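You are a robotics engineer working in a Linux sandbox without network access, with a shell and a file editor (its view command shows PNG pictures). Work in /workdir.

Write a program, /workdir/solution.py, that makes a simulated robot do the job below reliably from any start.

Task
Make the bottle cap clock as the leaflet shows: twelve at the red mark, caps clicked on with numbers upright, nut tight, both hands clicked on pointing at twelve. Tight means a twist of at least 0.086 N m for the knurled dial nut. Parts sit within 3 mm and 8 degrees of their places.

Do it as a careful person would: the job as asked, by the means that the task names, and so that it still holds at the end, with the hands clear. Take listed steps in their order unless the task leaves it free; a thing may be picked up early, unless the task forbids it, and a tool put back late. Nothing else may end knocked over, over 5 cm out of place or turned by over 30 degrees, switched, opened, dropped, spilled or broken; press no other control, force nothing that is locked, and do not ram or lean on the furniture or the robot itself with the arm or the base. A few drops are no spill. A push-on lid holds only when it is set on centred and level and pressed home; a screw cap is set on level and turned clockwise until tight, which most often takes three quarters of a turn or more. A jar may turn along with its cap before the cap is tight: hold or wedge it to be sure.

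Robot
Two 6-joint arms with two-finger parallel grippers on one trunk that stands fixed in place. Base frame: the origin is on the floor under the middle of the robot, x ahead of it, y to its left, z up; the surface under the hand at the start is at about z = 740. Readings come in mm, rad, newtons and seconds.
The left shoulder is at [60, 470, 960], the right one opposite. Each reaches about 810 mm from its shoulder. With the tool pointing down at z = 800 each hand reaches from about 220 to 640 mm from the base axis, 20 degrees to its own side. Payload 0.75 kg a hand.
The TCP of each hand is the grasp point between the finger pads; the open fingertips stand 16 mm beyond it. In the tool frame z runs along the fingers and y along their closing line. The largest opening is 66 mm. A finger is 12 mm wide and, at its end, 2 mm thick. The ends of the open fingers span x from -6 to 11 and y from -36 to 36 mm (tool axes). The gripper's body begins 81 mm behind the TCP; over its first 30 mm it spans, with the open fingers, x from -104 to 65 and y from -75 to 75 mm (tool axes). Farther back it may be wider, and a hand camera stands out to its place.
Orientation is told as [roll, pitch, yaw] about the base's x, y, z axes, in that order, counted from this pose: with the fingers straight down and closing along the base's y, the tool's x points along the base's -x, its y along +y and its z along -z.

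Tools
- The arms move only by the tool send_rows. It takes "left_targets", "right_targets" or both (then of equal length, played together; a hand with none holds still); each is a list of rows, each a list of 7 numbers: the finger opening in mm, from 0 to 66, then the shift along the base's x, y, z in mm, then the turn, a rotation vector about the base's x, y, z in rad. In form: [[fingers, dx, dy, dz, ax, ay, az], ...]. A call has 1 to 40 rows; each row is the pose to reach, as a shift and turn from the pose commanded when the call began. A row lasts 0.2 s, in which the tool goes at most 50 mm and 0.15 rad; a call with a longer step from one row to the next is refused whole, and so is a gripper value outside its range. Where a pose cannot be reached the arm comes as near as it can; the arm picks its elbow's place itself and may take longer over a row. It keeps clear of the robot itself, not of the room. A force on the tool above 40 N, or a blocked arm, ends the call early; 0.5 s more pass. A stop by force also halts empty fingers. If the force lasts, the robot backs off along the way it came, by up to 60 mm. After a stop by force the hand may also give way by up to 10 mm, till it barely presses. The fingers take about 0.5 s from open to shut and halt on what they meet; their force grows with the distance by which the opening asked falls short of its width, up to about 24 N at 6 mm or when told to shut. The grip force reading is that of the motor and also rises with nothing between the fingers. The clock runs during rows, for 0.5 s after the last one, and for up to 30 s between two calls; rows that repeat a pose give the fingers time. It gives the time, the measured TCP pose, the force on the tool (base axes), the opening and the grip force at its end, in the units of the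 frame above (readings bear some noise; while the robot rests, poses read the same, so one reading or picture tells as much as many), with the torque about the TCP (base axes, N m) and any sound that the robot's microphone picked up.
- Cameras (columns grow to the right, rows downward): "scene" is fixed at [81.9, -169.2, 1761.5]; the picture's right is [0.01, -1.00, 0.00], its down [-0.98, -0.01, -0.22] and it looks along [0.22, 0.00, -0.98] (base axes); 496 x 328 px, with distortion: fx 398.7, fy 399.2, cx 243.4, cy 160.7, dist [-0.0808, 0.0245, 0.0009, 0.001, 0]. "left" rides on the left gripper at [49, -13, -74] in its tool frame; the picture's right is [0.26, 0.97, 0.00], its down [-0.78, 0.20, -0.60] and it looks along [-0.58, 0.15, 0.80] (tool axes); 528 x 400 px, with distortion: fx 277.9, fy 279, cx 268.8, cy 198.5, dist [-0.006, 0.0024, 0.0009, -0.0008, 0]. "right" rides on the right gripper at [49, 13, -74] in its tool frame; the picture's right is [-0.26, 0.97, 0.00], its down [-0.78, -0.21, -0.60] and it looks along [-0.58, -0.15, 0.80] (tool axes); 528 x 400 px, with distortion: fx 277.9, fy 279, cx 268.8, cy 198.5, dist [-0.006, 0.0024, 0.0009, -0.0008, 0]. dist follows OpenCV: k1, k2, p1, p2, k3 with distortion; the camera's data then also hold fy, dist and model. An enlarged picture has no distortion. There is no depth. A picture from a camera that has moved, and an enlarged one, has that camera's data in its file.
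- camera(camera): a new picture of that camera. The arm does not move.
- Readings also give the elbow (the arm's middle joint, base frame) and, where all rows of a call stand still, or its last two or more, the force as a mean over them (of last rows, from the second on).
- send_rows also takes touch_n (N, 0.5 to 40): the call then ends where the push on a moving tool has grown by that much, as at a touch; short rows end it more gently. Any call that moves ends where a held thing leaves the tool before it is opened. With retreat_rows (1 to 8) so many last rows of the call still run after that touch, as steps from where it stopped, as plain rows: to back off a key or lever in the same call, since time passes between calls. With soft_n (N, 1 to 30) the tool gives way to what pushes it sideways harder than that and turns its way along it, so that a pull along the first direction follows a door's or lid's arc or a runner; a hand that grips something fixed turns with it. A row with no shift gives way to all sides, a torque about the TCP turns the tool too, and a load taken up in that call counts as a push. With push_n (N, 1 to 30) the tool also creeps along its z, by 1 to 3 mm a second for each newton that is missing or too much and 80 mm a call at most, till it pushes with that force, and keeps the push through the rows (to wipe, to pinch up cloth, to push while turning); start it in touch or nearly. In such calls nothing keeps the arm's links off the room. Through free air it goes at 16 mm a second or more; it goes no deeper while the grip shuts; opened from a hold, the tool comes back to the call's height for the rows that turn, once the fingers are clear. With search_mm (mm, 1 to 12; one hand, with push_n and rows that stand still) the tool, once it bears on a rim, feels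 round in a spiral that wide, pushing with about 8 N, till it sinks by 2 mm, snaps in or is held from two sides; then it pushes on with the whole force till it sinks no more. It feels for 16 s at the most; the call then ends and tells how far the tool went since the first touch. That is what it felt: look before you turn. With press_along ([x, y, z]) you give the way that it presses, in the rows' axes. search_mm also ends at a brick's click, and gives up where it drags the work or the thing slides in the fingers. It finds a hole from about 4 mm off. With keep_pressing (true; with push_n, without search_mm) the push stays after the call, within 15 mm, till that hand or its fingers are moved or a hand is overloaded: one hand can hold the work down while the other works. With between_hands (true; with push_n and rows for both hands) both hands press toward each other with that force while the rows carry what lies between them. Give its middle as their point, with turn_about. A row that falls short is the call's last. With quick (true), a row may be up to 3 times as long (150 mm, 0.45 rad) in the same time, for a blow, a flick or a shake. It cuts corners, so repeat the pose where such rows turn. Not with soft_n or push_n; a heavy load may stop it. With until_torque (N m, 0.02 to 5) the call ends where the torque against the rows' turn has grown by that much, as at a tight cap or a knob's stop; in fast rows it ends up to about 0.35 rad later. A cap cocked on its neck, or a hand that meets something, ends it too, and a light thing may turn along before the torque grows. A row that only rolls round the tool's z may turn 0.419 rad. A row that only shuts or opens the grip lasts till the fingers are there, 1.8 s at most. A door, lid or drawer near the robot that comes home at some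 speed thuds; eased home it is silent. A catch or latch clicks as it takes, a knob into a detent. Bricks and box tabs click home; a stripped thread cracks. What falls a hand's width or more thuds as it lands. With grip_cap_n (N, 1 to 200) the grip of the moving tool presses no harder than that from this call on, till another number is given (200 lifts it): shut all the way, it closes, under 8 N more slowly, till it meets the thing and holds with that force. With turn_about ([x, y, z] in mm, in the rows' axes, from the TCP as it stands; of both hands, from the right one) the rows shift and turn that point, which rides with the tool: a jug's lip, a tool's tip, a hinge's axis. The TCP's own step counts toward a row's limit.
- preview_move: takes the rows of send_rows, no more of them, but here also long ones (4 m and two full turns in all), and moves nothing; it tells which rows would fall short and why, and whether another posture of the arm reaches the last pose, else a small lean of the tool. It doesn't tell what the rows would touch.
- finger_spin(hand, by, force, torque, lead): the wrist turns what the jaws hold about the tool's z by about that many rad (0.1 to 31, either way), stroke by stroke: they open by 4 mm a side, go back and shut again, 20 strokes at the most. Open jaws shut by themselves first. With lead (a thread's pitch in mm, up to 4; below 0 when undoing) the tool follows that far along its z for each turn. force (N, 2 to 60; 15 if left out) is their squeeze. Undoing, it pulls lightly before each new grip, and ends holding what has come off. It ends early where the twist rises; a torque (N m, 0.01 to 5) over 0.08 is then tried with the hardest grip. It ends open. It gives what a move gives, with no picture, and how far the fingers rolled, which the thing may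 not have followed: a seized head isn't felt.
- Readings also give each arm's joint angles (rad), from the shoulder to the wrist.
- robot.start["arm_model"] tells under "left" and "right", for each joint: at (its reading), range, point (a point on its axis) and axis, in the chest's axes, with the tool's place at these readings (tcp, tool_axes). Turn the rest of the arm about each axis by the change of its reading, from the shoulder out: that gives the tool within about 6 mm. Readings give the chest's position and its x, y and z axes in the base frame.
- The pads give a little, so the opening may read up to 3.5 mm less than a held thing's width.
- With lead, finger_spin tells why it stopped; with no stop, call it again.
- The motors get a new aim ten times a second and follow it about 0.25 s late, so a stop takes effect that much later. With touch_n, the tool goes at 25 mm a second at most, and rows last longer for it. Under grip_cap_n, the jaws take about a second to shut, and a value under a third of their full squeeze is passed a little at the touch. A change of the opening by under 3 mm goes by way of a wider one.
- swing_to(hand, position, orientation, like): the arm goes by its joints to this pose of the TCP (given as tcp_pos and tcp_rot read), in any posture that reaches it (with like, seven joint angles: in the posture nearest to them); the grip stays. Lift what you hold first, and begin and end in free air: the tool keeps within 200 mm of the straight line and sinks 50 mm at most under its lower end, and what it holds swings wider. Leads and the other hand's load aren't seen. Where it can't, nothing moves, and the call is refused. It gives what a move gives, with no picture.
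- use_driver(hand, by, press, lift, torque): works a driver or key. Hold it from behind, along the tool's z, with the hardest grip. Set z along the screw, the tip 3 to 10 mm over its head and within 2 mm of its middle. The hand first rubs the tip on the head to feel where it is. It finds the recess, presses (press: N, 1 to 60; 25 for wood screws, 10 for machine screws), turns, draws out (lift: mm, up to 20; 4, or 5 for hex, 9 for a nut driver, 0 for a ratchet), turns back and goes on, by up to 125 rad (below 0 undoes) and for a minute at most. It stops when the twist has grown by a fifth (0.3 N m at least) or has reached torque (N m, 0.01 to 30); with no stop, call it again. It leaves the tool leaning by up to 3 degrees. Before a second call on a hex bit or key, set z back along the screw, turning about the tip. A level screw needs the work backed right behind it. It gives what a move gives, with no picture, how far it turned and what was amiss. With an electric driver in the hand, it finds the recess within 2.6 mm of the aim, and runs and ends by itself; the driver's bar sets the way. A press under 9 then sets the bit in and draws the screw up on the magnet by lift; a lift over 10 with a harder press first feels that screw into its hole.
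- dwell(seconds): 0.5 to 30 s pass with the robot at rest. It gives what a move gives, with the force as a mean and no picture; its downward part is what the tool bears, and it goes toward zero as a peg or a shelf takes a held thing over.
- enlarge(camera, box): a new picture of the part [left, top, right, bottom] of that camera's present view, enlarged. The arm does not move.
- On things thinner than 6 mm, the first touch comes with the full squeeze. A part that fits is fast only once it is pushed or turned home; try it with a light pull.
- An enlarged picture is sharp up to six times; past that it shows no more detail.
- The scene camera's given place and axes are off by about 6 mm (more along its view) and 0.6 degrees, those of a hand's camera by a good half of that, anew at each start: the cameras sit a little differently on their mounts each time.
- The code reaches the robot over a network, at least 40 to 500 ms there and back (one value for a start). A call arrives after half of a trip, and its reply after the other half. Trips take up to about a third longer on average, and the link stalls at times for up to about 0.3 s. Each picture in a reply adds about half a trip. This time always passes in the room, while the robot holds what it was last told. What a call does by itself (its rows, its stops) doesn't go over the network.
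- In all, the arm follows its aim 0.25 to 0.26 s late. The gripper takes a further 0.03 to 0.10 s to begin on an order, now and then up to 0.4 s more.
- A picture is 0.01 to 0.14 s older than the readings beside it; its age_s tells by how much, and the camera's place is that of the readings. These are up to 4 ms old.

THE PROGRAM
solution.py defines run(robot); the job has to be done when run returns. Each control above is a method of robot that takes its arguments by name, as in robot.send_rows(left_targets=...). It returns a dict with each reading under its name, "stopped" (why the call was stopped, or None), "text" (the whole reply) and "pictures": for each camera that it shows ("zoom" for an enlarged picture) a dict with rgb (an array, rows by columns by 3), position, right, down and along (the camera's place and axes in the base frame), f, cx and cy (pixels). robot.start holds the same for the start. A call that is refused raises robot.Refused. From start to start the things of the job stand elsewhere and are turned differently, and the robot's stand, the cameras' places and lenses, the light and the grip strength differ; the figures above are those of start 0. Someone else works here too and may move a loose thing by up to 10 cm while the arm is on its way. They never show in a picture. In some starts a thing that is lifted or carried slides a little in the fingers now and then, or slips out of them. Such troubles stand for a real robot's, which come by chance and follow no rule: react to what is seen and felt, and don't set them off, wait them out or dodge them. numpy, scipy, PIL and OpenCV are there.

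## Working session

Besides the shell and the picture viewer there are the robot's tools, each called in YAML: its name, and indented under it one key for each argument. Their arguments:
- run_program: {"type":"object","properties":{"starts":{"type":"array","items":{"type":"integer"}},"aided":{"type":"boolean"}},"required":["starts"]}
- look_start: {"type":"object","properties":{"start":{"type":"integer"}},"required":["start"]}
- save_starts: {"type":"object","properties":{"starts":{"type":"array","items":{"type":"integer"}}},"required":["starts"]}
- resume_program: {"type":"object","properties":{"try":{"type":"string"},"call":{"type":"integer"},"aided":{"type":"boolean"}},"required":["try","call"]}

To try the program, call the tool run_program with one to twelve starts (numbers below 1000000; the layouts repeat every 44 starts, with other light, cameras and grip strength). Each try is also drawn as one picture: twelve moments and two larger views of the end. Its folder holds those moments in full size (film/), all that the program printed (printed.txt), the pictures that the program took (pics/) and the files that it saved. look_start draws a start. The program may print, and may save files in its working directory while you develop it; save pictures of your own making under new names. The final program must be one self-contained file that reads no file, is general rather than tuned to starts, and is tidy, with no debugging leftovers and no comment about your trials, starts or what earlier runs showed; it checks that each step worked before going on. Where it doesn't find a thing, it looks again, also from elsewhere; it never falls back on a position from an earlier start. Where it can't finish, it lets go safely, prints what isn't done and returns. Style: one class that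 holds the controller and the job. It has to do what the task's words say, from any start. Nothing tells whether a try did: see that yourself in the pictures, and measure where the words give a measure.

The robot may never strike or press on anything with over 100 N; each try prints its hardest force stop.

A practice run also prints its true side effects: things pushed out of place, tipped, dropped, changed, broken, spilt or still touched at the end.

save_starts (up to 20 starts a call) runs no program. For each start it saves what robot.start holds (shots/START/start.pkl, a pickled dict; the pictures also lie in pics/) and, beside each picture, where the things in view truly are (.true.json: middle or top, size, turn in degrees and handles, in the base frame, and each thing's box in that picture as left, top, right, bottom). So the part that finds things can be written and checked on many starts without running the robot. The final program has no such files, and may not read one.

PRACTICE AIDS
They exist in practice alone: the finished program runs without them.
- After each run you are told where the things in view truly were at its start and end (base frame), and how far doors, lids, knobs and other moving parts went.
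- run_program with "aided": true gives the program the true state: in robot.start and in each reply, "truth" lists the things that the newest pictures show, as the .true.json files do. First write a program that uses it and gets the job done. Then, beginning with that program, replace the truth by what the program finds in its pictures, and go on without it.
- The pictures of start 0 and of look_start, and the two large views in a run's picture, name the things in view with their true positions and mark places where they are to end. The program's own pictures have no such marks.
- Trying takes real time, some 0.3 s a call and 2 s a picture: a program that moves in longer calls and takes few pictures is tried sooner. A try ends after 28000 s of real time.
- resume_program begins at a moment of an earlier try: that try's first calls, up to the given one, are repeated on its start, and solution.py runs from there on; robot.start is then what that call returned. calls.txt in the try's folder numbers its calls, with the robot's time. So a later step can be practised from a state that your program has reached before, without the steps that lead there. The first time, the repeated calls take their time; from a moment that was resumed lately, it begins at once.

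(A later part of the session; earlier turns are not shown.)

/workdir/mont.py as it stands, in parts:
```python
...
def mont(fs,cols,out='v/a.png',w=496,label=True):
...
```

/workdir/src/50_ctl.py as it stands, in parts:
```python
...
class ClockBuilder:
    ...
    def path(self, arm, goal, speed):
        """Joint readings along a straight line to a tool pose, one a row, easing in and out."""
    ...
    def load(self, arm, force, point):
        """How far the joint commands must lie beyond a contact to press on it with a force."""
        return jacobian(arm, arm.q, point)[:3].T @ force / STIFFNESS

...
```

```bash
cd /workdir && cat src/20_vision.py src/40_fingers.py
```

```text
# ---------------------------------------------------------------- pictures

COLOURS = {"light": (1 / 3, 1 / 3, 1 / 3), "dark": (-1 / 3, -1 / 3, -1 / 3), "white": (0, 0, 1),
           "wood": (1, 0, -1), "red": (1, -1, 0), "teal": (-1, 1, 0), "yellow": (0, 1, -1),
           "blue": (-1, 0, 1), "not red": (-1, 1, 0)}


def make_view(picture):
    axes = np.array([picture["right"], picture["down"], picture["along"]]).T
    rgb = cv2.GaussianBlur(picture["rgb"].astype(np.float32), (0, 0), 0.7)
    return SimpleNamespace(
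        rgb=rgb, logs=np.log(rgb + 10), shape=np.array(rgb.shape[1::-1]), dist=picture.get("dist"),
        focal=np.array([picture["f"], picture.get("fy", picture["f"])]),
        centre=np.array([picture["cx"], picture["cy"]]),
        pose=pose(picture["position"], Rotation.from_matrix(axes).as_matrix()))


def channel(view, colour):
    """How much of a colour each pixel has; shadows leave the hues nearly unchanged."""
    return view.logs @ np.array(COLOURS[colour], np.float32)


def project(view, points):
    """Pixels of points given in the camera's frame."""
    flat = points[..., :2] / np.maximum(points[..., 2:], 1)
    if view.dist is not None:
        k, x, y = view.dist, flat[..., 0], flat[..., 1]
        r = np.minimum(x * x + y * y, 2)
        grow = 1 + k[0] * r + k[1] * r * r
        flat = np.stack([x * grow + 2 * k[2] * x * y + k[3] * (r + 2 * x * x),
                         y * grow + 2 * k[3] * x * y + k[2] * (r + 2 * y * y)], -1)
    return flat * view.focal + view.centre


def in_view(view, pixels, margin=3):
    return ((pixels > margin) & (pixels < view.shape - 1 - margin)).all(-1)


def sample(image, pixels):
    return ndimage.map_coordinates(image, [pixels[..., 1], pixels[..., 0]], order=1, mode="nearest")


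def plan_view(view, image, frame, reach, step):
    """An image as it lies on the x-y plane of a frame given in the camera's frame.

    Returns it with x along the rows, the mask of what the picture covers and the grid's ticks.
    """
    ticks = np.arange(-round(reach / step), round(reach / step) + 1) * step
    x, y = np.meshgrid(ticks, ticks, indexing="ij")
    points = apply(frame, np.stack([x, y, 0 * x], -1))
    pixels = project(view, points).astype(np.float32)
    flat = cv2.remap(image, pixels[..., 0], pixels[..., 1], cv2.INTER_LINEAR,
                     borderMode=cv2.BORDER_REPLICATE)
    return flat, in_view(view, pixels, 1) & (points[..., 2] > 20), ticks


# An outline is a list of edges (points, outward normals, colour on the inner side).
# The colour "line" stands for a thin dark stroke instead of a step.

def circle(radius, z, count, middle=(0, 0)):
    angles = np.arange(count) * 2 * np.pi / count
    normals = np.stack([np.cos(angles), np.sin(angles), 0 * angles], 1)
    return normals * radius + [middle[0], middle[1], z], normals


def cylinder(eye, radius, low, high, count, middle=(0, 0)):
    """The silhouette of an upright cylinder: its foot on the near side, its top on the far one."""
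    points, normals = circle(radius, low, count, middle)
    points[((eye - points) * normals).sum(1) < 0, 2] = high
    return points, normals


def polygon(corners, z, spacing):
    """Edge points of a counter-clockwise polygon."""
    corners = np.array(corners, float)
    points, normals = [], []
    for a, b in zip(corners, np.roll(corners, -1, 0)):
        count = max(1, round(size(b - a) / spacing))
        for share in (np.arange(count) + 0.5) / count:
            points.append([*(a + (b - a) * share), z])
            normals.append([b[1] - a[1], a[0] - b[0], 0] / np.float64(size(b - a)))
    return np.array(points), np.array(normals)


def find_edges(view, frame, edge, reach):
    """Seeks each point of an edge across its line, up to `reach` pixels from where it is expected.

    Returns the pixels found, the normals in the picture, which points are in view and which
    were found.
    """
    points, normals, colour = edge[:3]
    tangents = edge[3] if len(edge) > 3 else np.cross(normals, UP)
    pixels = project(view, apply(frame, points))
    along = project(view, apply(frame, points + 0.1 * tangents)) - pixels
    along /= np.linalg.norm(along, axis=1, keepdims=True) + 1e-9
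    across = along[:, ::-1] * [1, -1]
    outward = project(view, apply(frame, points + 0.1 * normals)) - pixels
    across *= np.sign((outward * across).sum(1, keepdims=True))
    offsets = np.arange(-reach - 3, reach + 3.01, 0.5)
    grid = (pixels[:, None, None] + offsets[:, None, None] * across[:, None, None]
            + np.array([[-1], [0], [1]]) * along[:, None, None])
    profile = sample(channel(view, "light" if colour == "line" else colour), grid).mean(2)
    order, gain = (2, 8) if colour == "line" else (1, -2)
    response = gain * ndimage.gaussian_filter1d(profile, 1.6, axis=1, order=order)[:, 5:-5]
    offsets, rows = offsets[5:-5], np.arange(len(points))
    peaks = np.zeros_like(response)
    peaks[:, 1:-1] = response[:, 1:-1] * ((response[:, 1:-1] >= response[:, 2:])
                                          & (response[:, 1:-1] >= response[:, :-2]))
    best = np.clip((peaks * np.exp(-(offsets / reach) ** 2)).argmax(1), 1, len(offsets) - 2)
    before, peak, after = (response[rows, best + k] for k in (-1, 0, 1))
    shift = np.clip((before - after) / np.minimum(before - 2 * peak + after, -1e-9), -1, 1) / 4
    seen = in_view(view, pixels) & (apply(frame, points)[:, 2] > 20)
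    if getattr(view, "hidden", None) is not None:
        seen &= sample(view.hidden, pixels) < 0.5
    found = seen & (peaks[rows, best] > 0.025)
    return pixels + (offsets[best] + shift)[:, None] * across, across, seen, found


def fit_outline(view, frame, outline, spread, reaches, pivot=(0, 0, 0), close=0.8):
    """Moves a thing's frame (in the camera's frame) until its outline lies on the picture.

    `outline` is a function of the camera's place in the thing's frame. `spread` tells how far
    the thing may shift and turn about `pivot`, in its own axes. The result holds the frame, the
    share and number of points within `close` pixels of an edge, and the covariance left.
    """
    spread, x = np.asarray(spread, float), np.zeros(6)

    def moved(six):
        return frame @ pose(pivot) @ nudge(six * spread) @ pose(-np.asarray(pivot, float))

    for reach in reaches:
        edges = outline(invert(moved(x))[:3, 3])
        parts = [(edge[0], *find_edges(view, moved(x), edge, reach)) for edge in edges]
        points, pixels, across, seen, found = (np.concatenate(column) for column in zip(*parts))
        points, pixels, across = points[found], pixels[found], across[found]

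        def misfit(six):
            return ((project(view, apply(moved(six), points)) - pixels) * across).sum(1)

        scale = max(0.4 * reach, close)
        for _ in range(3):
            errors, slope = slopes(misfit, x, 1e-4)
            weights = 1 / (1 + (errors / scale) ** 2) ** 2 / scale ** 2
            normal = slope.T @ (slope * weights[:, None]) + np.eye(6)
            x = x - np.linalg.solve(normal, slope.T @ (weights * errors) + x)
    hits = np.zeros(len(seen), bool)
    hits[found] = np.abs(misfit(x)) < close
    groups = np.split(np.arange(len(seen)), np.cumsum([len(edge[0]) for edge in edges])[:-1])
    return SimpleNamespace(
        frame=moved(x), hits=int(hits.sum()), share=hits.sum() / max(seen.sum(), 1),
        counts=[(int(hits[g].sum()), int(seen[g].sum())) for g in groups],
        covariance=np.linalg.inv(normal) * np.outer(spread, spread))


# ---------------------------------------------------------------- the dial

DIAL_RADIUS, PEG_RING, PEG_RADIUS, PEG_HEIGHT = 120.0, 95.0, 12.5, 2.7
RED_MARK = [(73.6, 0), (50.2, 12.3), (50.2, -12.3)]
FLOWERS = (("red", (-44, 0), 8), ("teal", (-40, 20), 5), ("teal", (-40, -20), 5))


def peg_place(hour):
    return about_z(-hour * np.pi / 6)[:, 0] * PEG_RING


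def rim_edge():
    return (*circle(DIAL_RADIUS, 0, 120), "white")


def peg_edge(eye, hours):
    pegs = [cylinder(eye, PEG_RADIUS, 0, PEG_HEIGHT, 20, peg_place(hour)) for hour in hours]
    return (*(np.vstack(column) for column in zip(*pegs)), "wood")


def tick_edges():
    strokes = [(minute, radius) for minute in range(1, 60)
               for radius in ((69.5, 71.5) if minute % 5 else (64.5, 68, 71.5))]
    turns = np.array([about_z(-minute * np.pi / 30) for minute, _ in strokes])
    radii = np.array([[radius] for _, radius in strokes])
    inner, outward = circle(63, 0, 12)
    ends = np.vstack([inner[1:], outward[1:] * 73]), np.vstack([-outward[1:], outward[1:]])
    return [(turns[:, :, 0] * radii, turns[:, :, 1], "line"), (*ends, "dark")]


def dial_outline(bare_hours, fine=True):
    """The dial's outline with the pegs that have no cap yet."""
    fixed = [rim_edge(), (*polygon(RED_MARK, 0, 4), "red")] + (tick_edges() if fine else [])
    return lambda eye: fixed + ([peg_edge(eye, bare_hours)] if bare_hours else [])


def dial_middles(view, level):
    """Where the white disc's middle may lie on a level frame, by letting its rim vote."""
    step = 2.0
    white = cv2.GaussianBlur(channel(view, "white"), (0, 0), 1.0)
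    flat, covered, ticks = plan_view(view, white, level, 330, step)
    rise = np.stack(np.gradient(cv2.GaussianBlur(flat, (0, 0), 1.0)), -1)
    steep = np.linalg.norm(rise, axis=-1)
    cells = np.argwhere(covered & (steep > 0.04))
    strength = np.minimum(steep[tuple(cells.T)], 0.12)
    towards = rise[tuple(cells.T)] / steep[tuple(cells.T)][:, None]
    sectors = (np.arctan2(towards[:, 1], towards[:, 0]) / np.pi * 12 + 12).astype(int) % 24
    votes = np.zeros((24, *flat.shape), np.float32)
    targets = np.round(cells + towards * DIAL_RADIUS / step).astype(int)
    inside = ((targets >= 0) & (targets < len(ticks))).all(1)
    np.add.at(votes, (sectors[inside], *targets[inside].T), strength[inside])
    score = sum(np.sqrt(np.maximum(cv2.GaussianBlur(layer, (0, 0), 3.5), 0)) for layer in votes)
    peaks = np.argwhere(score == ndimage.maximum_filter(score, 15))
    return [ticks[peak] for peak in peaks[np.argsort(-score[tuple(peaks.T)])[:3]]]


def dial_yaw(view, frame):
    """The turn about the dial's axis that brings the red mark and the flowers onto their colours."""
    angles = np.arange(180) * np.pi / 90
    score = np.zeros(len(angles))
    for colour, middle, radius in FLOWERS + (("red", (57, 0), 6),):
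        image = channel(view, colour)
        face = np.median(sample(image, project(view, apply(frame, circle(25, 0, 30)[0]))))
        points = np.vstack([circle(r, 0, 8, middle)[0] for r in (radius / 2, radius)])
        for k, angle in enumerate(angles):
            pixels = project(view, apply(frame, points @ about_z(angle).T))
            excess = np.clip(sample(image, pixels) - face - 0.15, 0, 0.4)
            score[k] += (excess * in_view(view, pixels)).mean() * radius
    return angles[score.argmax()]


def seek_dial(view, level, bare_hours, spread):
    """Finds the dial anywhere near a level frame at the height of its face. None if not there."""
    fits = []
    for middle in dial_middles(view, level):
        frame = level @ pose([*middle, 0])
        round_only = np.array(spread) * [1, 1, 1, 1, 1, 0] + [10, 10, 0, 0, 0, 1e-6]
        frame = fit_outline(view, frame, lambda eye: [rim_edge()], round_only, (20, 12, 8, 4)).frame
        frame = frame @ pose(rotation=about_z(dial_yaw(view, frame)))
        free = np.array(spread) + [5, 5, 0, 0, 0, 0.1]
        frame = fit_outline(view, frame, dial_outline(bare_hours, False), free, (12, 8, 6, 4)).frame
        fits.append(fit_outline(view, frame, dial_outline(bare_hours), free, (3, 2, 2)))
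        if is_dial(fits[-1]) and fits[-1].counts[1][0] >= 6:
            return fits[-1]
    return None


def is_dial(fit):
    """Whether a fit of the dial's outline is borne out by enough of its rim, ticks and pegs."""
    return fit.hits >= 50 and fit.share > 0.5


# ------------------------------------------------------------- the fingers

TIP_Z = 13.05                    # the fingertips' end, in the tool's frame
TIP_NEAR, TIP_FAR = 8.9, -1.0    # its corners toward the camera and away from it
TIP = np.array([(TIP_NEAR + TIP_FAR) / 2, 0, TIP_Z])


def finger_edge(opening):
    """The fingertips' silhouette as the hand's own camera sees it, in the tool's frame."""
    points, normals, tangents = [], [], []
    for side in (-1, 1):
        y = side * (opening / 2 - 0.17)
        near, far = np.array([TIP_NEAR, y, TIP_Z]), np.array([TIP_FAR, y, TIP_Z])
        back = near + [0, side * 1.43, 0]
        for start, run, normal in ((near, far - near, [0, -side, 0]),
                                   (far, np.array([-5.2, side * 1.46, -14]), [0, -side, 0]),
                                   (back, np.array([1.6, side * 10.4, -14]), [1, 0, 1])):
            for share in np.linspace(0.1, 0.9, 10):
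                points.append(start + run * share)
                normals.append(normal)
                tangents.append(run / size(run))
    return np.array(points), np.array(normals, float), "dark", np.array(tangents)


def finger_mask(view, mount, opening):
    """The part of a hand camera's picture that its own fingers cover."""
    mask = np.zeros(view.rgb.shape[:2], np.float32)
    for side in (-1, 1):
        corners = [(x, side * (opening / 2 + y), TIP_Z - back)
                   for back, xs, ys in ((-0.7, (-1.8, 9.7), (-0.8, 2.2)), (55, (-20, 17), (2, 43)))
                   for x in xs for y in ys]
        pixels = project(view, apply(invert(mount), corners))
        cv2.fillConvexPoly(mask, cv2.convexHull(np.round(pixels).astype(np.int32)), 1)
    return mask
```

```bash
cd /workdir && cat src/50_ctl.py dev/dbg.py dev/e4.py mont.py
```

```text
# ------------------------------------------------------- controller and job

FACE_Z = 775.0                                       # the dial's face, until it is measured
STIFFNESS = np.array([80, 80, 80, 10, 10, 10]) * 1e3  # N mm per rad
DEAD_BAND = np.array([5, 10, 6, 3.5, 3, 4.5]) * 1e-3  # friction, as an angle of the command
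ROW_SHIFT, ROW_TURN = 45.0, 0.14

# The estimate holds 18 errors an arm (joint zeros, sag under weight, camera mount) and the dial.
ARM_ERRORS = np.array([0.035] * 6 + [0.001, 0.01, 0.02, 0.02, 0.02, 0.001] + [4] * 3 + [0.006] * 3)
DIAL = slice(36, 40)


class ClockBuilder:
    def __init__(self, robot):
        self.robot = robot
        start = robot.start
        self.arms = [make_arm(name, start["arm_model"][name], np.array(start["chest position"]))
                     for name in ("left", "right")]
        self.estimate = np.zeros(40)
        self.covariance = np.diag(np.r_[ARM_ERRORS, ARM_ERRORS, 100, 100, 3, 1] ** 2)
        self.sounds = []
        self.take_readings(start)
        for index, arm in enumerate(self.arms):
            arm.errors = slice(18 * index, 18 * index + 18)
            arm.lens = make_view(start["pictures"][arm.name])
            arm.command = forward(arm, arm.q)[0]
            arm.nominal_mount = invert(arm.command) @ arm.lens.pose
            arm.bias, arm.band = np.zeros(6), DEAD_BAND.copy()
            arm.opening, arm.in_step = 66.0, False
        self.bare_hours = list(range(1, 13))

    # ---- readings and the arms' true poses

    def take_readings(self, reply):
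        """Sharpens the noisy joint angles with the tool's pose, and keeps what was heard."""
        self.reply = reply
        for arm in self.arms:
            if f"{arm.name}_tcp_pos" not in reply:
                continue
            q = np.array(reply[f"{arm.name}_joint angles"])[TURNING_JOINTS] * arm.signs
            tool = forward(arm, q)[0]
            rotation = Rotation.from_euler("xyz", reply[f"{arm.name}_tcp_rot"]).as_matrix() @ TOOL_DOWN
            weights = np.array([10] * 3 + [1500] * 3)
            error = np.r_[reply[f"{arm.name}_tcp_pos"] - tool[:3, 3], turn_vector(rotation @ tool[:3, :3].T)]
            slope = jacobian(arm, q) * weights[:, None]
            arm.q = q + np.linalg.solve(slope.T @ slope + 1e6 * np.eye(6), slope.T @ (error * weights))
            arm.width = reply[f"{arm.name}_gripper_width"]
        return reply

    def joint_errors(self, arm, q, estimate=None):
        errors = (self.estimate if estimate is None else estimate)[arm.errors]
        return errors[:6] + errors[6:12] * weight_on_joints(arm, q)

    def tool(self, arm, q=None, estimate=None):
        """Where the tool truly is at these joint readings."""
        q = arm.q if q is None else q
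        return forward(arm, q + self.joint_errors(arm, q, estimate))[0]

    def mount(self, arm, estimate=None):
        """The camera's pose in the tool's frame."""
        return arm.nominal_mount @ nudge((self.estimate if estimate is None else estimate)[arm.errors][12:])

    def dial(self, estimate=None):
        x, y, z, yaw = (self.estimate if estimate is None else estimate)[DIAL]
        return pose([x, y, FACE_Z + z], about_z(yaw))

    def joints_for(self, arm, tool):
        """The joint readings at which the tool truly has this pose, or None."""
        q = backward(arm, tool)
        return None if q is None else q - self.joint_errors(arm, q)

    def strain(self, arm, tool):
        """How near a pose is to the arm's limits: 0 is at ease, from 1 on it is not to be used."""
        q = self.joints_for(arm, tool)
        if q is None:
            return np.inf
        return max(0, (q[1] - 0.95) / 0.17, (0.9 - q[2]) / 0.35, (q[2] - 2.5) / 0.4, (0.55 - q[4]) / 0.3,
                   (q[4] - 1.8) / 0.3, (abs(q[3]) - 0.8) / 0.6, (abs(q[5]) - 2.2) / 0.7)

    def learn(self, misfit, noise):
        """Corrects the estimate so that `misfit`, a function of it, comes to zero."""
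        x = self.estimate
        for _ in range(3):
            error, slope = slopes(misfit, x, 1e-5)
            gain = self.covariance @ slope.T @ np.linalg.inv(slope @ self.covariance @ slope.T + noise)
            x = self.estimate - gain @ (error + slope @ (self.estimate - x))
        self.estimate = x
        self.covariance = self.covariance - gain @ slope @ self.covariance

    # ---- moving

    def send(self, arm, commands, opening=None, **options):
        """Plays joint commands, one a row; steps that are too long are split."""
        if opening is not None:
            arm.opening = float(np.clip(opening, 0, 66))
        poses, last = [], arm.command
        for q in commands:
            goal = forward(arm, np.clip(q, arm.limits[:, 0] + 0.005, arm.limits[:, 1] - 0.005))[0]
            step = np.r_[goal[:3, 3] - last[:3, 3], turn_vector(goal[:3, :3] @ last[:3, :3].T)]
            count = int(max(size(step[:3]) / ROW_SHIFT, size(step[3:]) / ROW_TURN)) + 1
            poses += [pose(last[:3, 3] + step[:3] * k / count, turn(step[3:] * k / count) @ last[:3, :3])
                      for k in range(1, count + 1)]
            last = goal
        for first in range(0, len(poses), 40):
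            batch = poses[first:first + 40]
            rows = [[arm.opening, *(goal[:3, 3] - arm.command[:3, 3]).tolist(),
                     *turn_vector(goal[:3, :3] @ arm.command[:3, :3].T).tolist()] for goal in batch]
            reply = self.take_readings(self.robot.send_rows(**{f"{arm.name}_targets": rows}, **options))
            arm.command = batch[-1]
            if reply["stopped"] or "out of reach" in reply["text"]:
                arm.command, arm.in_step = forward(arm, arm.q + arm.bias)[0], False
                return False
        return True

    def get_in_step(self, arm):
        """Gives the arm an absolute command, so that the shifts of later rows are exact. In free air."""
        tool = forward(arm, arm.q + arm.bias)[0]
        like = np.zeros(7)
        like[TURNING_JOINTS] = arm.q * arm.signs
        angles = Rotation.from_matrix(tool[:3, :3] @ TOOL_DOWN).as_euler("xyz")
        self.take_readings(self.robot.swing_to(hand=arm.name, position=tool[:3, 3].tolist(),
                                               orientation=angles.tolist(), like=like.tolist()))
        arm.command, arm.in_step = tool, True

    def path(self, arm, goal, speed):
        """Joint readings along a straight line to a tool pose, one a row, easing in and out."""
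        start, end = self.tool(arm), self.joints_for(arm, goal)
        if end is None:
            raise RuntimeError(f"the {arm.name} arm cannot reach {goal[:3, 3].round()}")
        rows = max(size(goal[:3, 3] - start[:3, 3]) / (0.2 * speed), np.abs(end - arm.q).max() / 0.1)
        count = int(rows) + 2
        path = []
        for share in np.arange(1, count + 1) / count:
            share -= 0.5 * np.sin(2 * np.pi * share) / (2 * np.pi)
            q = arm.q + (end - arm.q) * share
            on_line = self.joints_for(arm, pose(start[:3, 3] + (goal[:3, 3] - start[:3, 3]) * share,
                                                self.tool(arm, q)[:3, :3]))
            path.append(q if on_line is None or np.abs(on_line - q).max() > 0.5 else on_line)

    def follow(self, arm, path, opening=None):
        """Follows joint readings, leading each joint by its friction, and learns from the miss."""
        start = arm.q
        steps = np.diff(np.vstack([start, path]), axis=0)
        lead = np.clip(steps * len(path) / 0.0015, -1, 1)
        commands = list(path + arm.bias + lead * arm.band)
        if not self.send(arm, commands + [commands[-1], path[-1] + arm.bias], opening):
            return False
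        miss, travel = path[-1] - arm.q, np.abs(path[-1] - start)
        stuck = np.abs(arm.q - start) < 0.0007
        miss = np.clip(miss + stuck * lead[-1] * 0.0015, -0.012, 0.012) * (travel > 0.0012)
        arm.bias += miss * np.where(travel > 0.03, 0.5, 0.3)
        arm.band = np.clip(arm.band + 0.15 * miss * lead[-1], 0.3 * DEAD_BAND, 2.2 * DEAD_BAND)
        return True

    def glide(self, arm, goal, speed=150, opening=None):
        return self.follow(arm, self.path(arm, goal, speed), opening)

    def settle(self, arm, goal, point, across, upward, tries=8):
        """Brings a point of the tool within `across` and `upward` of where a tool pose has it.

        The shoulder and elbow move in coarse jerks, so the wrist alone does the last millimetres.
        """
        for attempt in range(tries + 1):
            tool = self.tool(arm)
            shift = apply(goal, point) - apply(tool, point)
            twist = turn_vector(goal[:3, :3] @ tool[:3, :3].T)
            coarse = abs(shift[2]) > upward or size(shift[:2]) > 3 or size(twist[:2]) > 0.025
            if not coarse and size(shift[:2]) < across and abs(twist[2]) < 0.02:
                return True
            if attempt == tries:
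                return False
            weights = np.array([1, 1, 1 if coarse else 0.1, 60, 60, 60])
            moving = np.array([coarse] * 3 + [True] * 3)
            for _ in range(2):
                slope = jacobian(arm, arm.q, point) * weights[:, None] * moving
                step = np.linalg.solve(slope.T @ slope + 400 * np.eye(6), slope.T @ (np.r_[shift, twist] * weights))
                moving &= np.abs(step) > [0.002, 0.001, 0.003, 0.0005, 0.0005, 0.008]
            if not self.follow(arm, np.array([arm.q + step * moving])):
                return False

    def load(self, arm, force, point):
        """How far the joint commands must lie beyond a contact to press on it with a force."""
        return jacobian(arm, arm.q, point)[:3].T @ force / STIFFNESS

    def set_fingers(self, arm, opening, **options):
        rows = 2 + int(abs(opening - arm.width) / 30)
        return self.send(arm, [arm.q + arm.bias] * rows, opening, **options)

    # ---- looking

    def look(self, arm, place=None, radius=0):
        """A picture of the hand's camera, enlarged to a radius round a place if one is given."""
        if place is None:
            picture = self.robot.camera(camera=arm.name)["pictures"][arm.name]
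        else:
            point = apply(invert(self.tool(arm) @ self.mount(arm)), place)
            height = np.clip(radius * arm.lens.focal[1] / point[2], 34, arm.lens.shape[1] / 2)
            half = arm.lens.shape / arm.lens.shape[1] * height
            middle = np.clip(project(arm.lens, point), half, arm.lens.shape - half)
            box = np.round(np.r_[middle - half, middle + half]).astype(int).tolist()
            picture = self.robot.enlarge(camera=arm.name, box=box)["pictures"]["zoom"]
        view = make_view(picture)
        q = backward(arm, view.pose @ invert(arm.nominal_mount))
        if q is not None and np.abs(q - arm.q).max() < 0.05:
            arm.q = q
        view.q = arm.q
        view.hidden = finger_mask(view, self.mount(arm), arm.width)
        return view

    def camera(self, arm, view, estimate=None):
        """Where the hand's camera truly was for a picture."""
        return self.tool(arm, view.q, estimate) @ self.mount(arm, estimate)

    def learn_from_dial(self, arm, view, fit):
        def misfit(estimate):
            gap = invert(fit.frame) @ invert(self.camera(arm, view, estimate)) @ self.dial(estimate)
            return np.r_[apply(gap, pivot) - pivot, turn_vector(gap[:3, :3])]

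        pivot = apply(invert(fit.frame) @ invert(self.mount(arm)), TIP)
        self.learn(misfit, np.diag(np.array([0.4] * 3 + [0.002] * 3) ** 2) * max(1, 250 / fit.hits))

    def learn_from_fingers(self, arm):
        """Finds where the camera sits on the hand from its own fingertips. Over the bright dial."""
        view = self.look(arm, apply(self.tool(arm), TIP), arm.width / 2 + 6)
        view.hidden = None
        edge = finger_edge(arm.width)
        fit = fit_outline(view, invert(self.mount(arm)), lambda eye: [edge], [3, 3, 3, 1e-3, 1e-3, 1e-3],
                          (30, 16, 8, 4, 2, 2), TIP)
        if fit.share < 0.6:
            return False
        seen = apply(fit.frame, TIP)
        self.learn(lambda estimate: apply(self.mount(arm, estimate), seen) - TIP, np.eye(3) * 0.25 ** 2)
        return True


import pickle, time as _time
np.set_printoptions(precision=2,suppress=True,linewidth=200)
class Spy:
    def __init__(s,rb): s.rb=rb; s.start=rb.start; s.Refused=rb.Refused; s.n=0; s.pic=None; s.t=0; s.truth=None
    def __getattr__(s,name):
        def call(**kw):
            r=getattr(s.rb,name)(**kw); s.n+=1; s.t=r.get('time',s.t)
            if r.get('pictures'): s.pic=list(r['pictures'].values())[0]
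            if r.get('truth'): s.truth=r['truth']
            ex=[l for l in r['text'].split('\n') if not l.startswith(('left_','right_','chest','time','taken')) and 'joints allow' not in l and 'of its own' not in l]
            if (ex or r['stopped']): print(f'  [{s.n}] {name}',r['stopped'],ex)
            return r
        return call
def run(robot):
    rb=Spy(robot); c=ClockBuilder(rb); log=[]
    try: body(c,rb,log)
    finally: pickle.dump(log,open('log.pkl','wb'))
def body(c,rb,log):
    L,R=c.arms
    def rec(tag,arm,v,**kw): log.append(dict(tag=tag,pic=rb.pic,C=c.camera(arm,v),mount=c.mount(arm),D=c.dial(),width=arm.width,arm=arm.name,**kw))
    def park(a): c.glide(a,tool_pose([350,310*a.side,900],0,0,TIP))
    for a in c.arms:
        q=a.q.copy(); c.get_in_step(a); print('sync',(a.q-q)*1000); park(a)
    rb.camera(camera='scene'); th={t['name']:t for t in rb.truth}; D=np.array([*th['clock dial']['centre'][:2],775.])
    names='one two three four five six seven eight nine ten eleven twelve'.split()
    P={n+1:np.array(th[f'number {k} cap']['centre']) for n,k in enumerate(names)}
    P.update(washer=P[12]+[-15,68,-2],nut=P[12]+[55,68,-2],hour=P[3]+[-44,-68,0],minute=P[3]+[62,-68,0])
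    for a in (L,R):
        d=D-a.shoulder; hd=np.arctan2(d[1],d[0]); u=np.array([np.cos(hd),np.sin(hd),0]); first=True
        for dh,tl,back,z in ((0,0,30,100),(-1.3,0,20,80),(1.3,0,20,80),(0,.55,50,70),(.6,.5,40,60),(-.6,.5,40,60),(0,.2,-20,60),(2.2*a.side,0,40,70),(0,-.2,70,70),(0,0,20,40)):
            M=tool_pose(D-u*back+UP*z,hd+dh,tl,TIP)
            if c.strain(a,M)>1.3: continue
            c.glide(a,M,opening=40); v=c.look(a); C=c.camera(a,v)
            if first: f=seek_dial(v,invert(C)@pose(D),range(1,13),[3,3,10,.06,.06,.01])
            else: f=fit_outline(v,invert(C)@c.dial(),dial_outline(range(1,13)),[5,5,5,.03,.03,.03],(8,6,4,3,2,2))
            if f and is_dial(f):
                if first and a is L: W=C@f.frame; c.estimate[DIAL]=[*W[:2,3],0,yaw_of(W)]
                c.learn_from_dial(a,v,f); first=False
            else: print('no dial')
        m=c.mount(a); print(a.name,c.learn_from_fingers(a),(invert(c.mount(a))@m)[:3,:3].trace().round(3),'mount shift',c.mount(a)[:3,3]-m[:3,3],c.estimate[DIAL],'bias',a.bias*1e3,a.band*1e3)
        v=c.look(a,D+UP*10,15); rec('shaft',a,v)
        c.glide(a,tool_pose(D-u*40+UP*25,hd,.5,TIP)); v=c.look(a); c.learn_from_dial(a,v,fit_outline(v,invert(c.camera(a,v))@c.dial(),dial_outline(range(1,13)),[5,5,5,.03,.03,.03],(4,3,2,2))); v=c.look(a,D+UP*10,15); rec('shaft',a,v)
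        c.glide(a,raised(c.tool(a),30))
        for n,p in P.items():
            if (p[1]-D[1])*a.side<0: continue
            for dh,tl in ((0,0),)+(((-.6*a.side,.35),(.7*a.side,0)) if not isinstance(n,int) or n<3 else ()):
                M=tool_pose(p+UP*22,dh,tl,TIP)
                if c.strain(a,M)>1: print('skip',n,dh); continue
                c.glide(a,M,opening=56); v=c.look(a,p,{'hour':42,'minute':52,'washer':14,'nut':16}.get(n,22)); rec('part',a,v,name=n,p=p)
                if n in('hour','minute'): hub=p-[{'hour':16,'minute':27}[n],0,0]; v=c.look(a,hub,14); rec('hub',a,v,name=n,p=hub)
        park(a)
    # push on the dial with shut fingertips
    a=R; d=D-a.shoulder; hd=np.arctan2(d[1],d[0]); u=np.array([np.cos(hd),np.sin(hd),0])
    for tl in (0,.5):
        spot=D-u*35; spot[2]=c.dial()[2,3]
        c.glide(a,tool_pose(spot+UP*40,hd,tl,TIP),opening=0); M=tool_pose(spot+UP*8,hd,tl,TIP); c.glide(a,M); print('settle',c.settle(a,M,TIP,.5,1))
        q=c.joints_for(a,raised(M,-8))
        for F in (0,3,6,10,15,20,10,0):
            c.send(a,[q+a.bias+c.load(a,-UP*F,TIP)]*4); v=c.look(a) if F in(3,20) else None
            s=''
            if v: f=fit_outline(v,invert(c.camera(a,v))@c.dial(),dial_outline(range(1,13)),[5,5,5,.03,.03,.03],(12,8,4,3,2,2)); s=apply(c.dial()@invert(f.frame)@invert(c.mount(a)),TIP)-spot,f.hits
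            print(tl,F,apply(c.tool(a),TIP)-spot,c.reply['right_mean force'],s)
        c.glide(a,raised(M,30))
    # cap
    for n in (1,3,10):
        p=P[n].copy(); p[2]=757.5; yaw=np.radians(th[f'number {names[n-1]} cap']['yaw']+90)
        M=tool_pose(p,.5+yaw,0,TIP); c.glide(a,raised(M,60),opening=46); c.glide(a,raised(M,15)); c.glide(a,M,40); ok=c.settle(a,M,TIP,.7,.8)
        c.set_fingers(a,0); c.set_fingers(a,0); print('grip',n,ok,apply(c.tool(a),TIP)-p,a.width,c.reply['right_gripper_force'])
        c.glide(a,raised(M,60)); v=c.look(a,apply(c.tool(a),TIP),24); rec('held',a,v,name=n)
        s=apply(c.dial(),peg_place(n)); M=tool_pose(s+UP*.5,.5,0,TIP); c.glide(a,raised(M,40)); c.glide(a,raised(M,7),40); ok=c.settle(a,raised(M,7),TIP,.5,1.5)
        v=c.look(a,s,30); rec('over',a,v,name=n); q=c.joints_for(a,M)
        for F in (0,3,6,10,15,20):
            c.send(a,[q+a.bias+c.load(a,-UP*F,TIP)]*3); print(n,F,apply(c.tool(a),TIP)-s,c.reply['right_mean force'],a.width)
        c.send(a,[a.q+a.bias+c.load(a,-UP*3,TIP)]*2); c.set_fingers(a,42); c.glide(a,raised(M,25)); v=c.look(a,s,30); rec('placed',a,v,name=n); c.glide(a,raised(M,50))
    park(a)
import cv2,glob,sys,numpy as np
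def mont(fs,cols,out='v/a.png',w=496,label=True):
    ims=[]
    for f in fs:
        i=cv2.imread(f) if isinstance(f,str) else f.copy()
        i=cv2.resize(i,(w,int(i.shape[0]*w/i.shape[1])),interpolation=cv2.INTER_AREA if w<i.shape[1] else cv2.INTER_CUBIC)
        if label and isinstance(f,str): cv2.putText(i,f.split('/')[-1][:-4],(3,12),0,.4,(0,255,0),1)
        ims.append(i)
    h=max(i.shape[0] for i in ims)
    ims=[np.pad(i,((0,h-i.shape[0]),(0,0),(0,0))) for i in ims]
    while len(ims)%cols: ims.append(np.zeros_like(ims[0]))
    cv2.imwrite(out,np.vstack([np.hstack(ims[r:r+cols]) for r in range(0,len(ims),cols)]))
if __name__=='__main__':
    cols=int(sys.argv[1]); w=int(sys.argv[2]); mont(sys.argv[3:],cols,w=w)
```

```bash
cd /workdir && cat > dev/b1.py <<'EOF'
import sys; sys.path.insert(0,'/workdir')
import pickle, numpy as np, cv2
from mont import mont
log=pickle.load(open('runs/011_start15/log.pkl','rb'))
for i,e in enumerate(log): print(i,e['tag'],e['arm'],e.get('name'),e['pic']['rgb'].shape,round(e['pic']['f']),round(e['width'],1))
ims=[e['pic']['rgb'][::-1,::-1,::-1].copy() for e in log]
mont(ims[:20],5,w=380,out='v/a.png'); mont(ims[20:],5,w=380,out='v/b.png')
EOF
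python3 dev/b1.py
```

```text
0 shaft left None (399, 528, 3) 1631 40.0
1 shaft left None (399, 528, 3) 1629 40.0
2 part left 2 (399, 528, 3) 1135 56.0
3 part left 2 (399, 528, 3) 1037 56.0
4 part left 2 (399, 528, 3) 1127 56.0
5 part left 4 (399, 528, 3) 1099 56.0
6 part left 5 (399, 528, 3) 1121 56.0
7 part left 7 (399, 528, 3) 1118 56.0
8 part left 9 (399, 528, 3) 1110 56.0
9 part left 12 (399, 528, 3) 1093 56.0
10 part left washer (399, 528, 3) 1628 56.0
11 part left washer (399, 528, 3) 1628 56.0
12 part left washer (399, 528, 3) 1633 56.0
13 part left nut (399, 528, 3) 1526 56.0
14 part left nut (399, 528, 3) 1460 56.0
15 part left nut (399, 528, 3) 1526 56.0
16 shaft right None (399, 528, 3) 1635 40.0
17 shaft right None (399, 528, 3) 1629 40.0
18 part right 1 (399, 528, 3) 1037 56.0
19 part right 1 (399, 528, 3) 963 56.0
20 part right 1 (399, 528, 3) 1010 56.0
21 part right 3 (399, 528, 3) 1018 56.0
22 part right 6 (399, 528, 3) 1031 56.0
23 part right 8 (399, 528, 3) 991 56.0
24 part right 10 (399, 528, 3) 1028 56.0
25 part right 11 (399, 528, 3) 1028 56.0
26 part right hour (399, 528, 3) 537 56.0
27 hub right hour (399, 528, 3) 1478 56.0
28 part right hour (399, 528, 3) 533 56.0
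29 hub right hour (399, 528, 3) 1519 56.0
30 part right minute (399, 528, 3) 440 56.0
31 hub right minute (399, 528, 3) 1420 56.0
32 part right minute (399, 528, 3) 408 56.0
33 hub right minute (399, 528, 3) 1212 56.0
34 part right minute (399, 528, 3) 427 56.0
35 hub right minute (399, 528, 3) 1449 56.0
```

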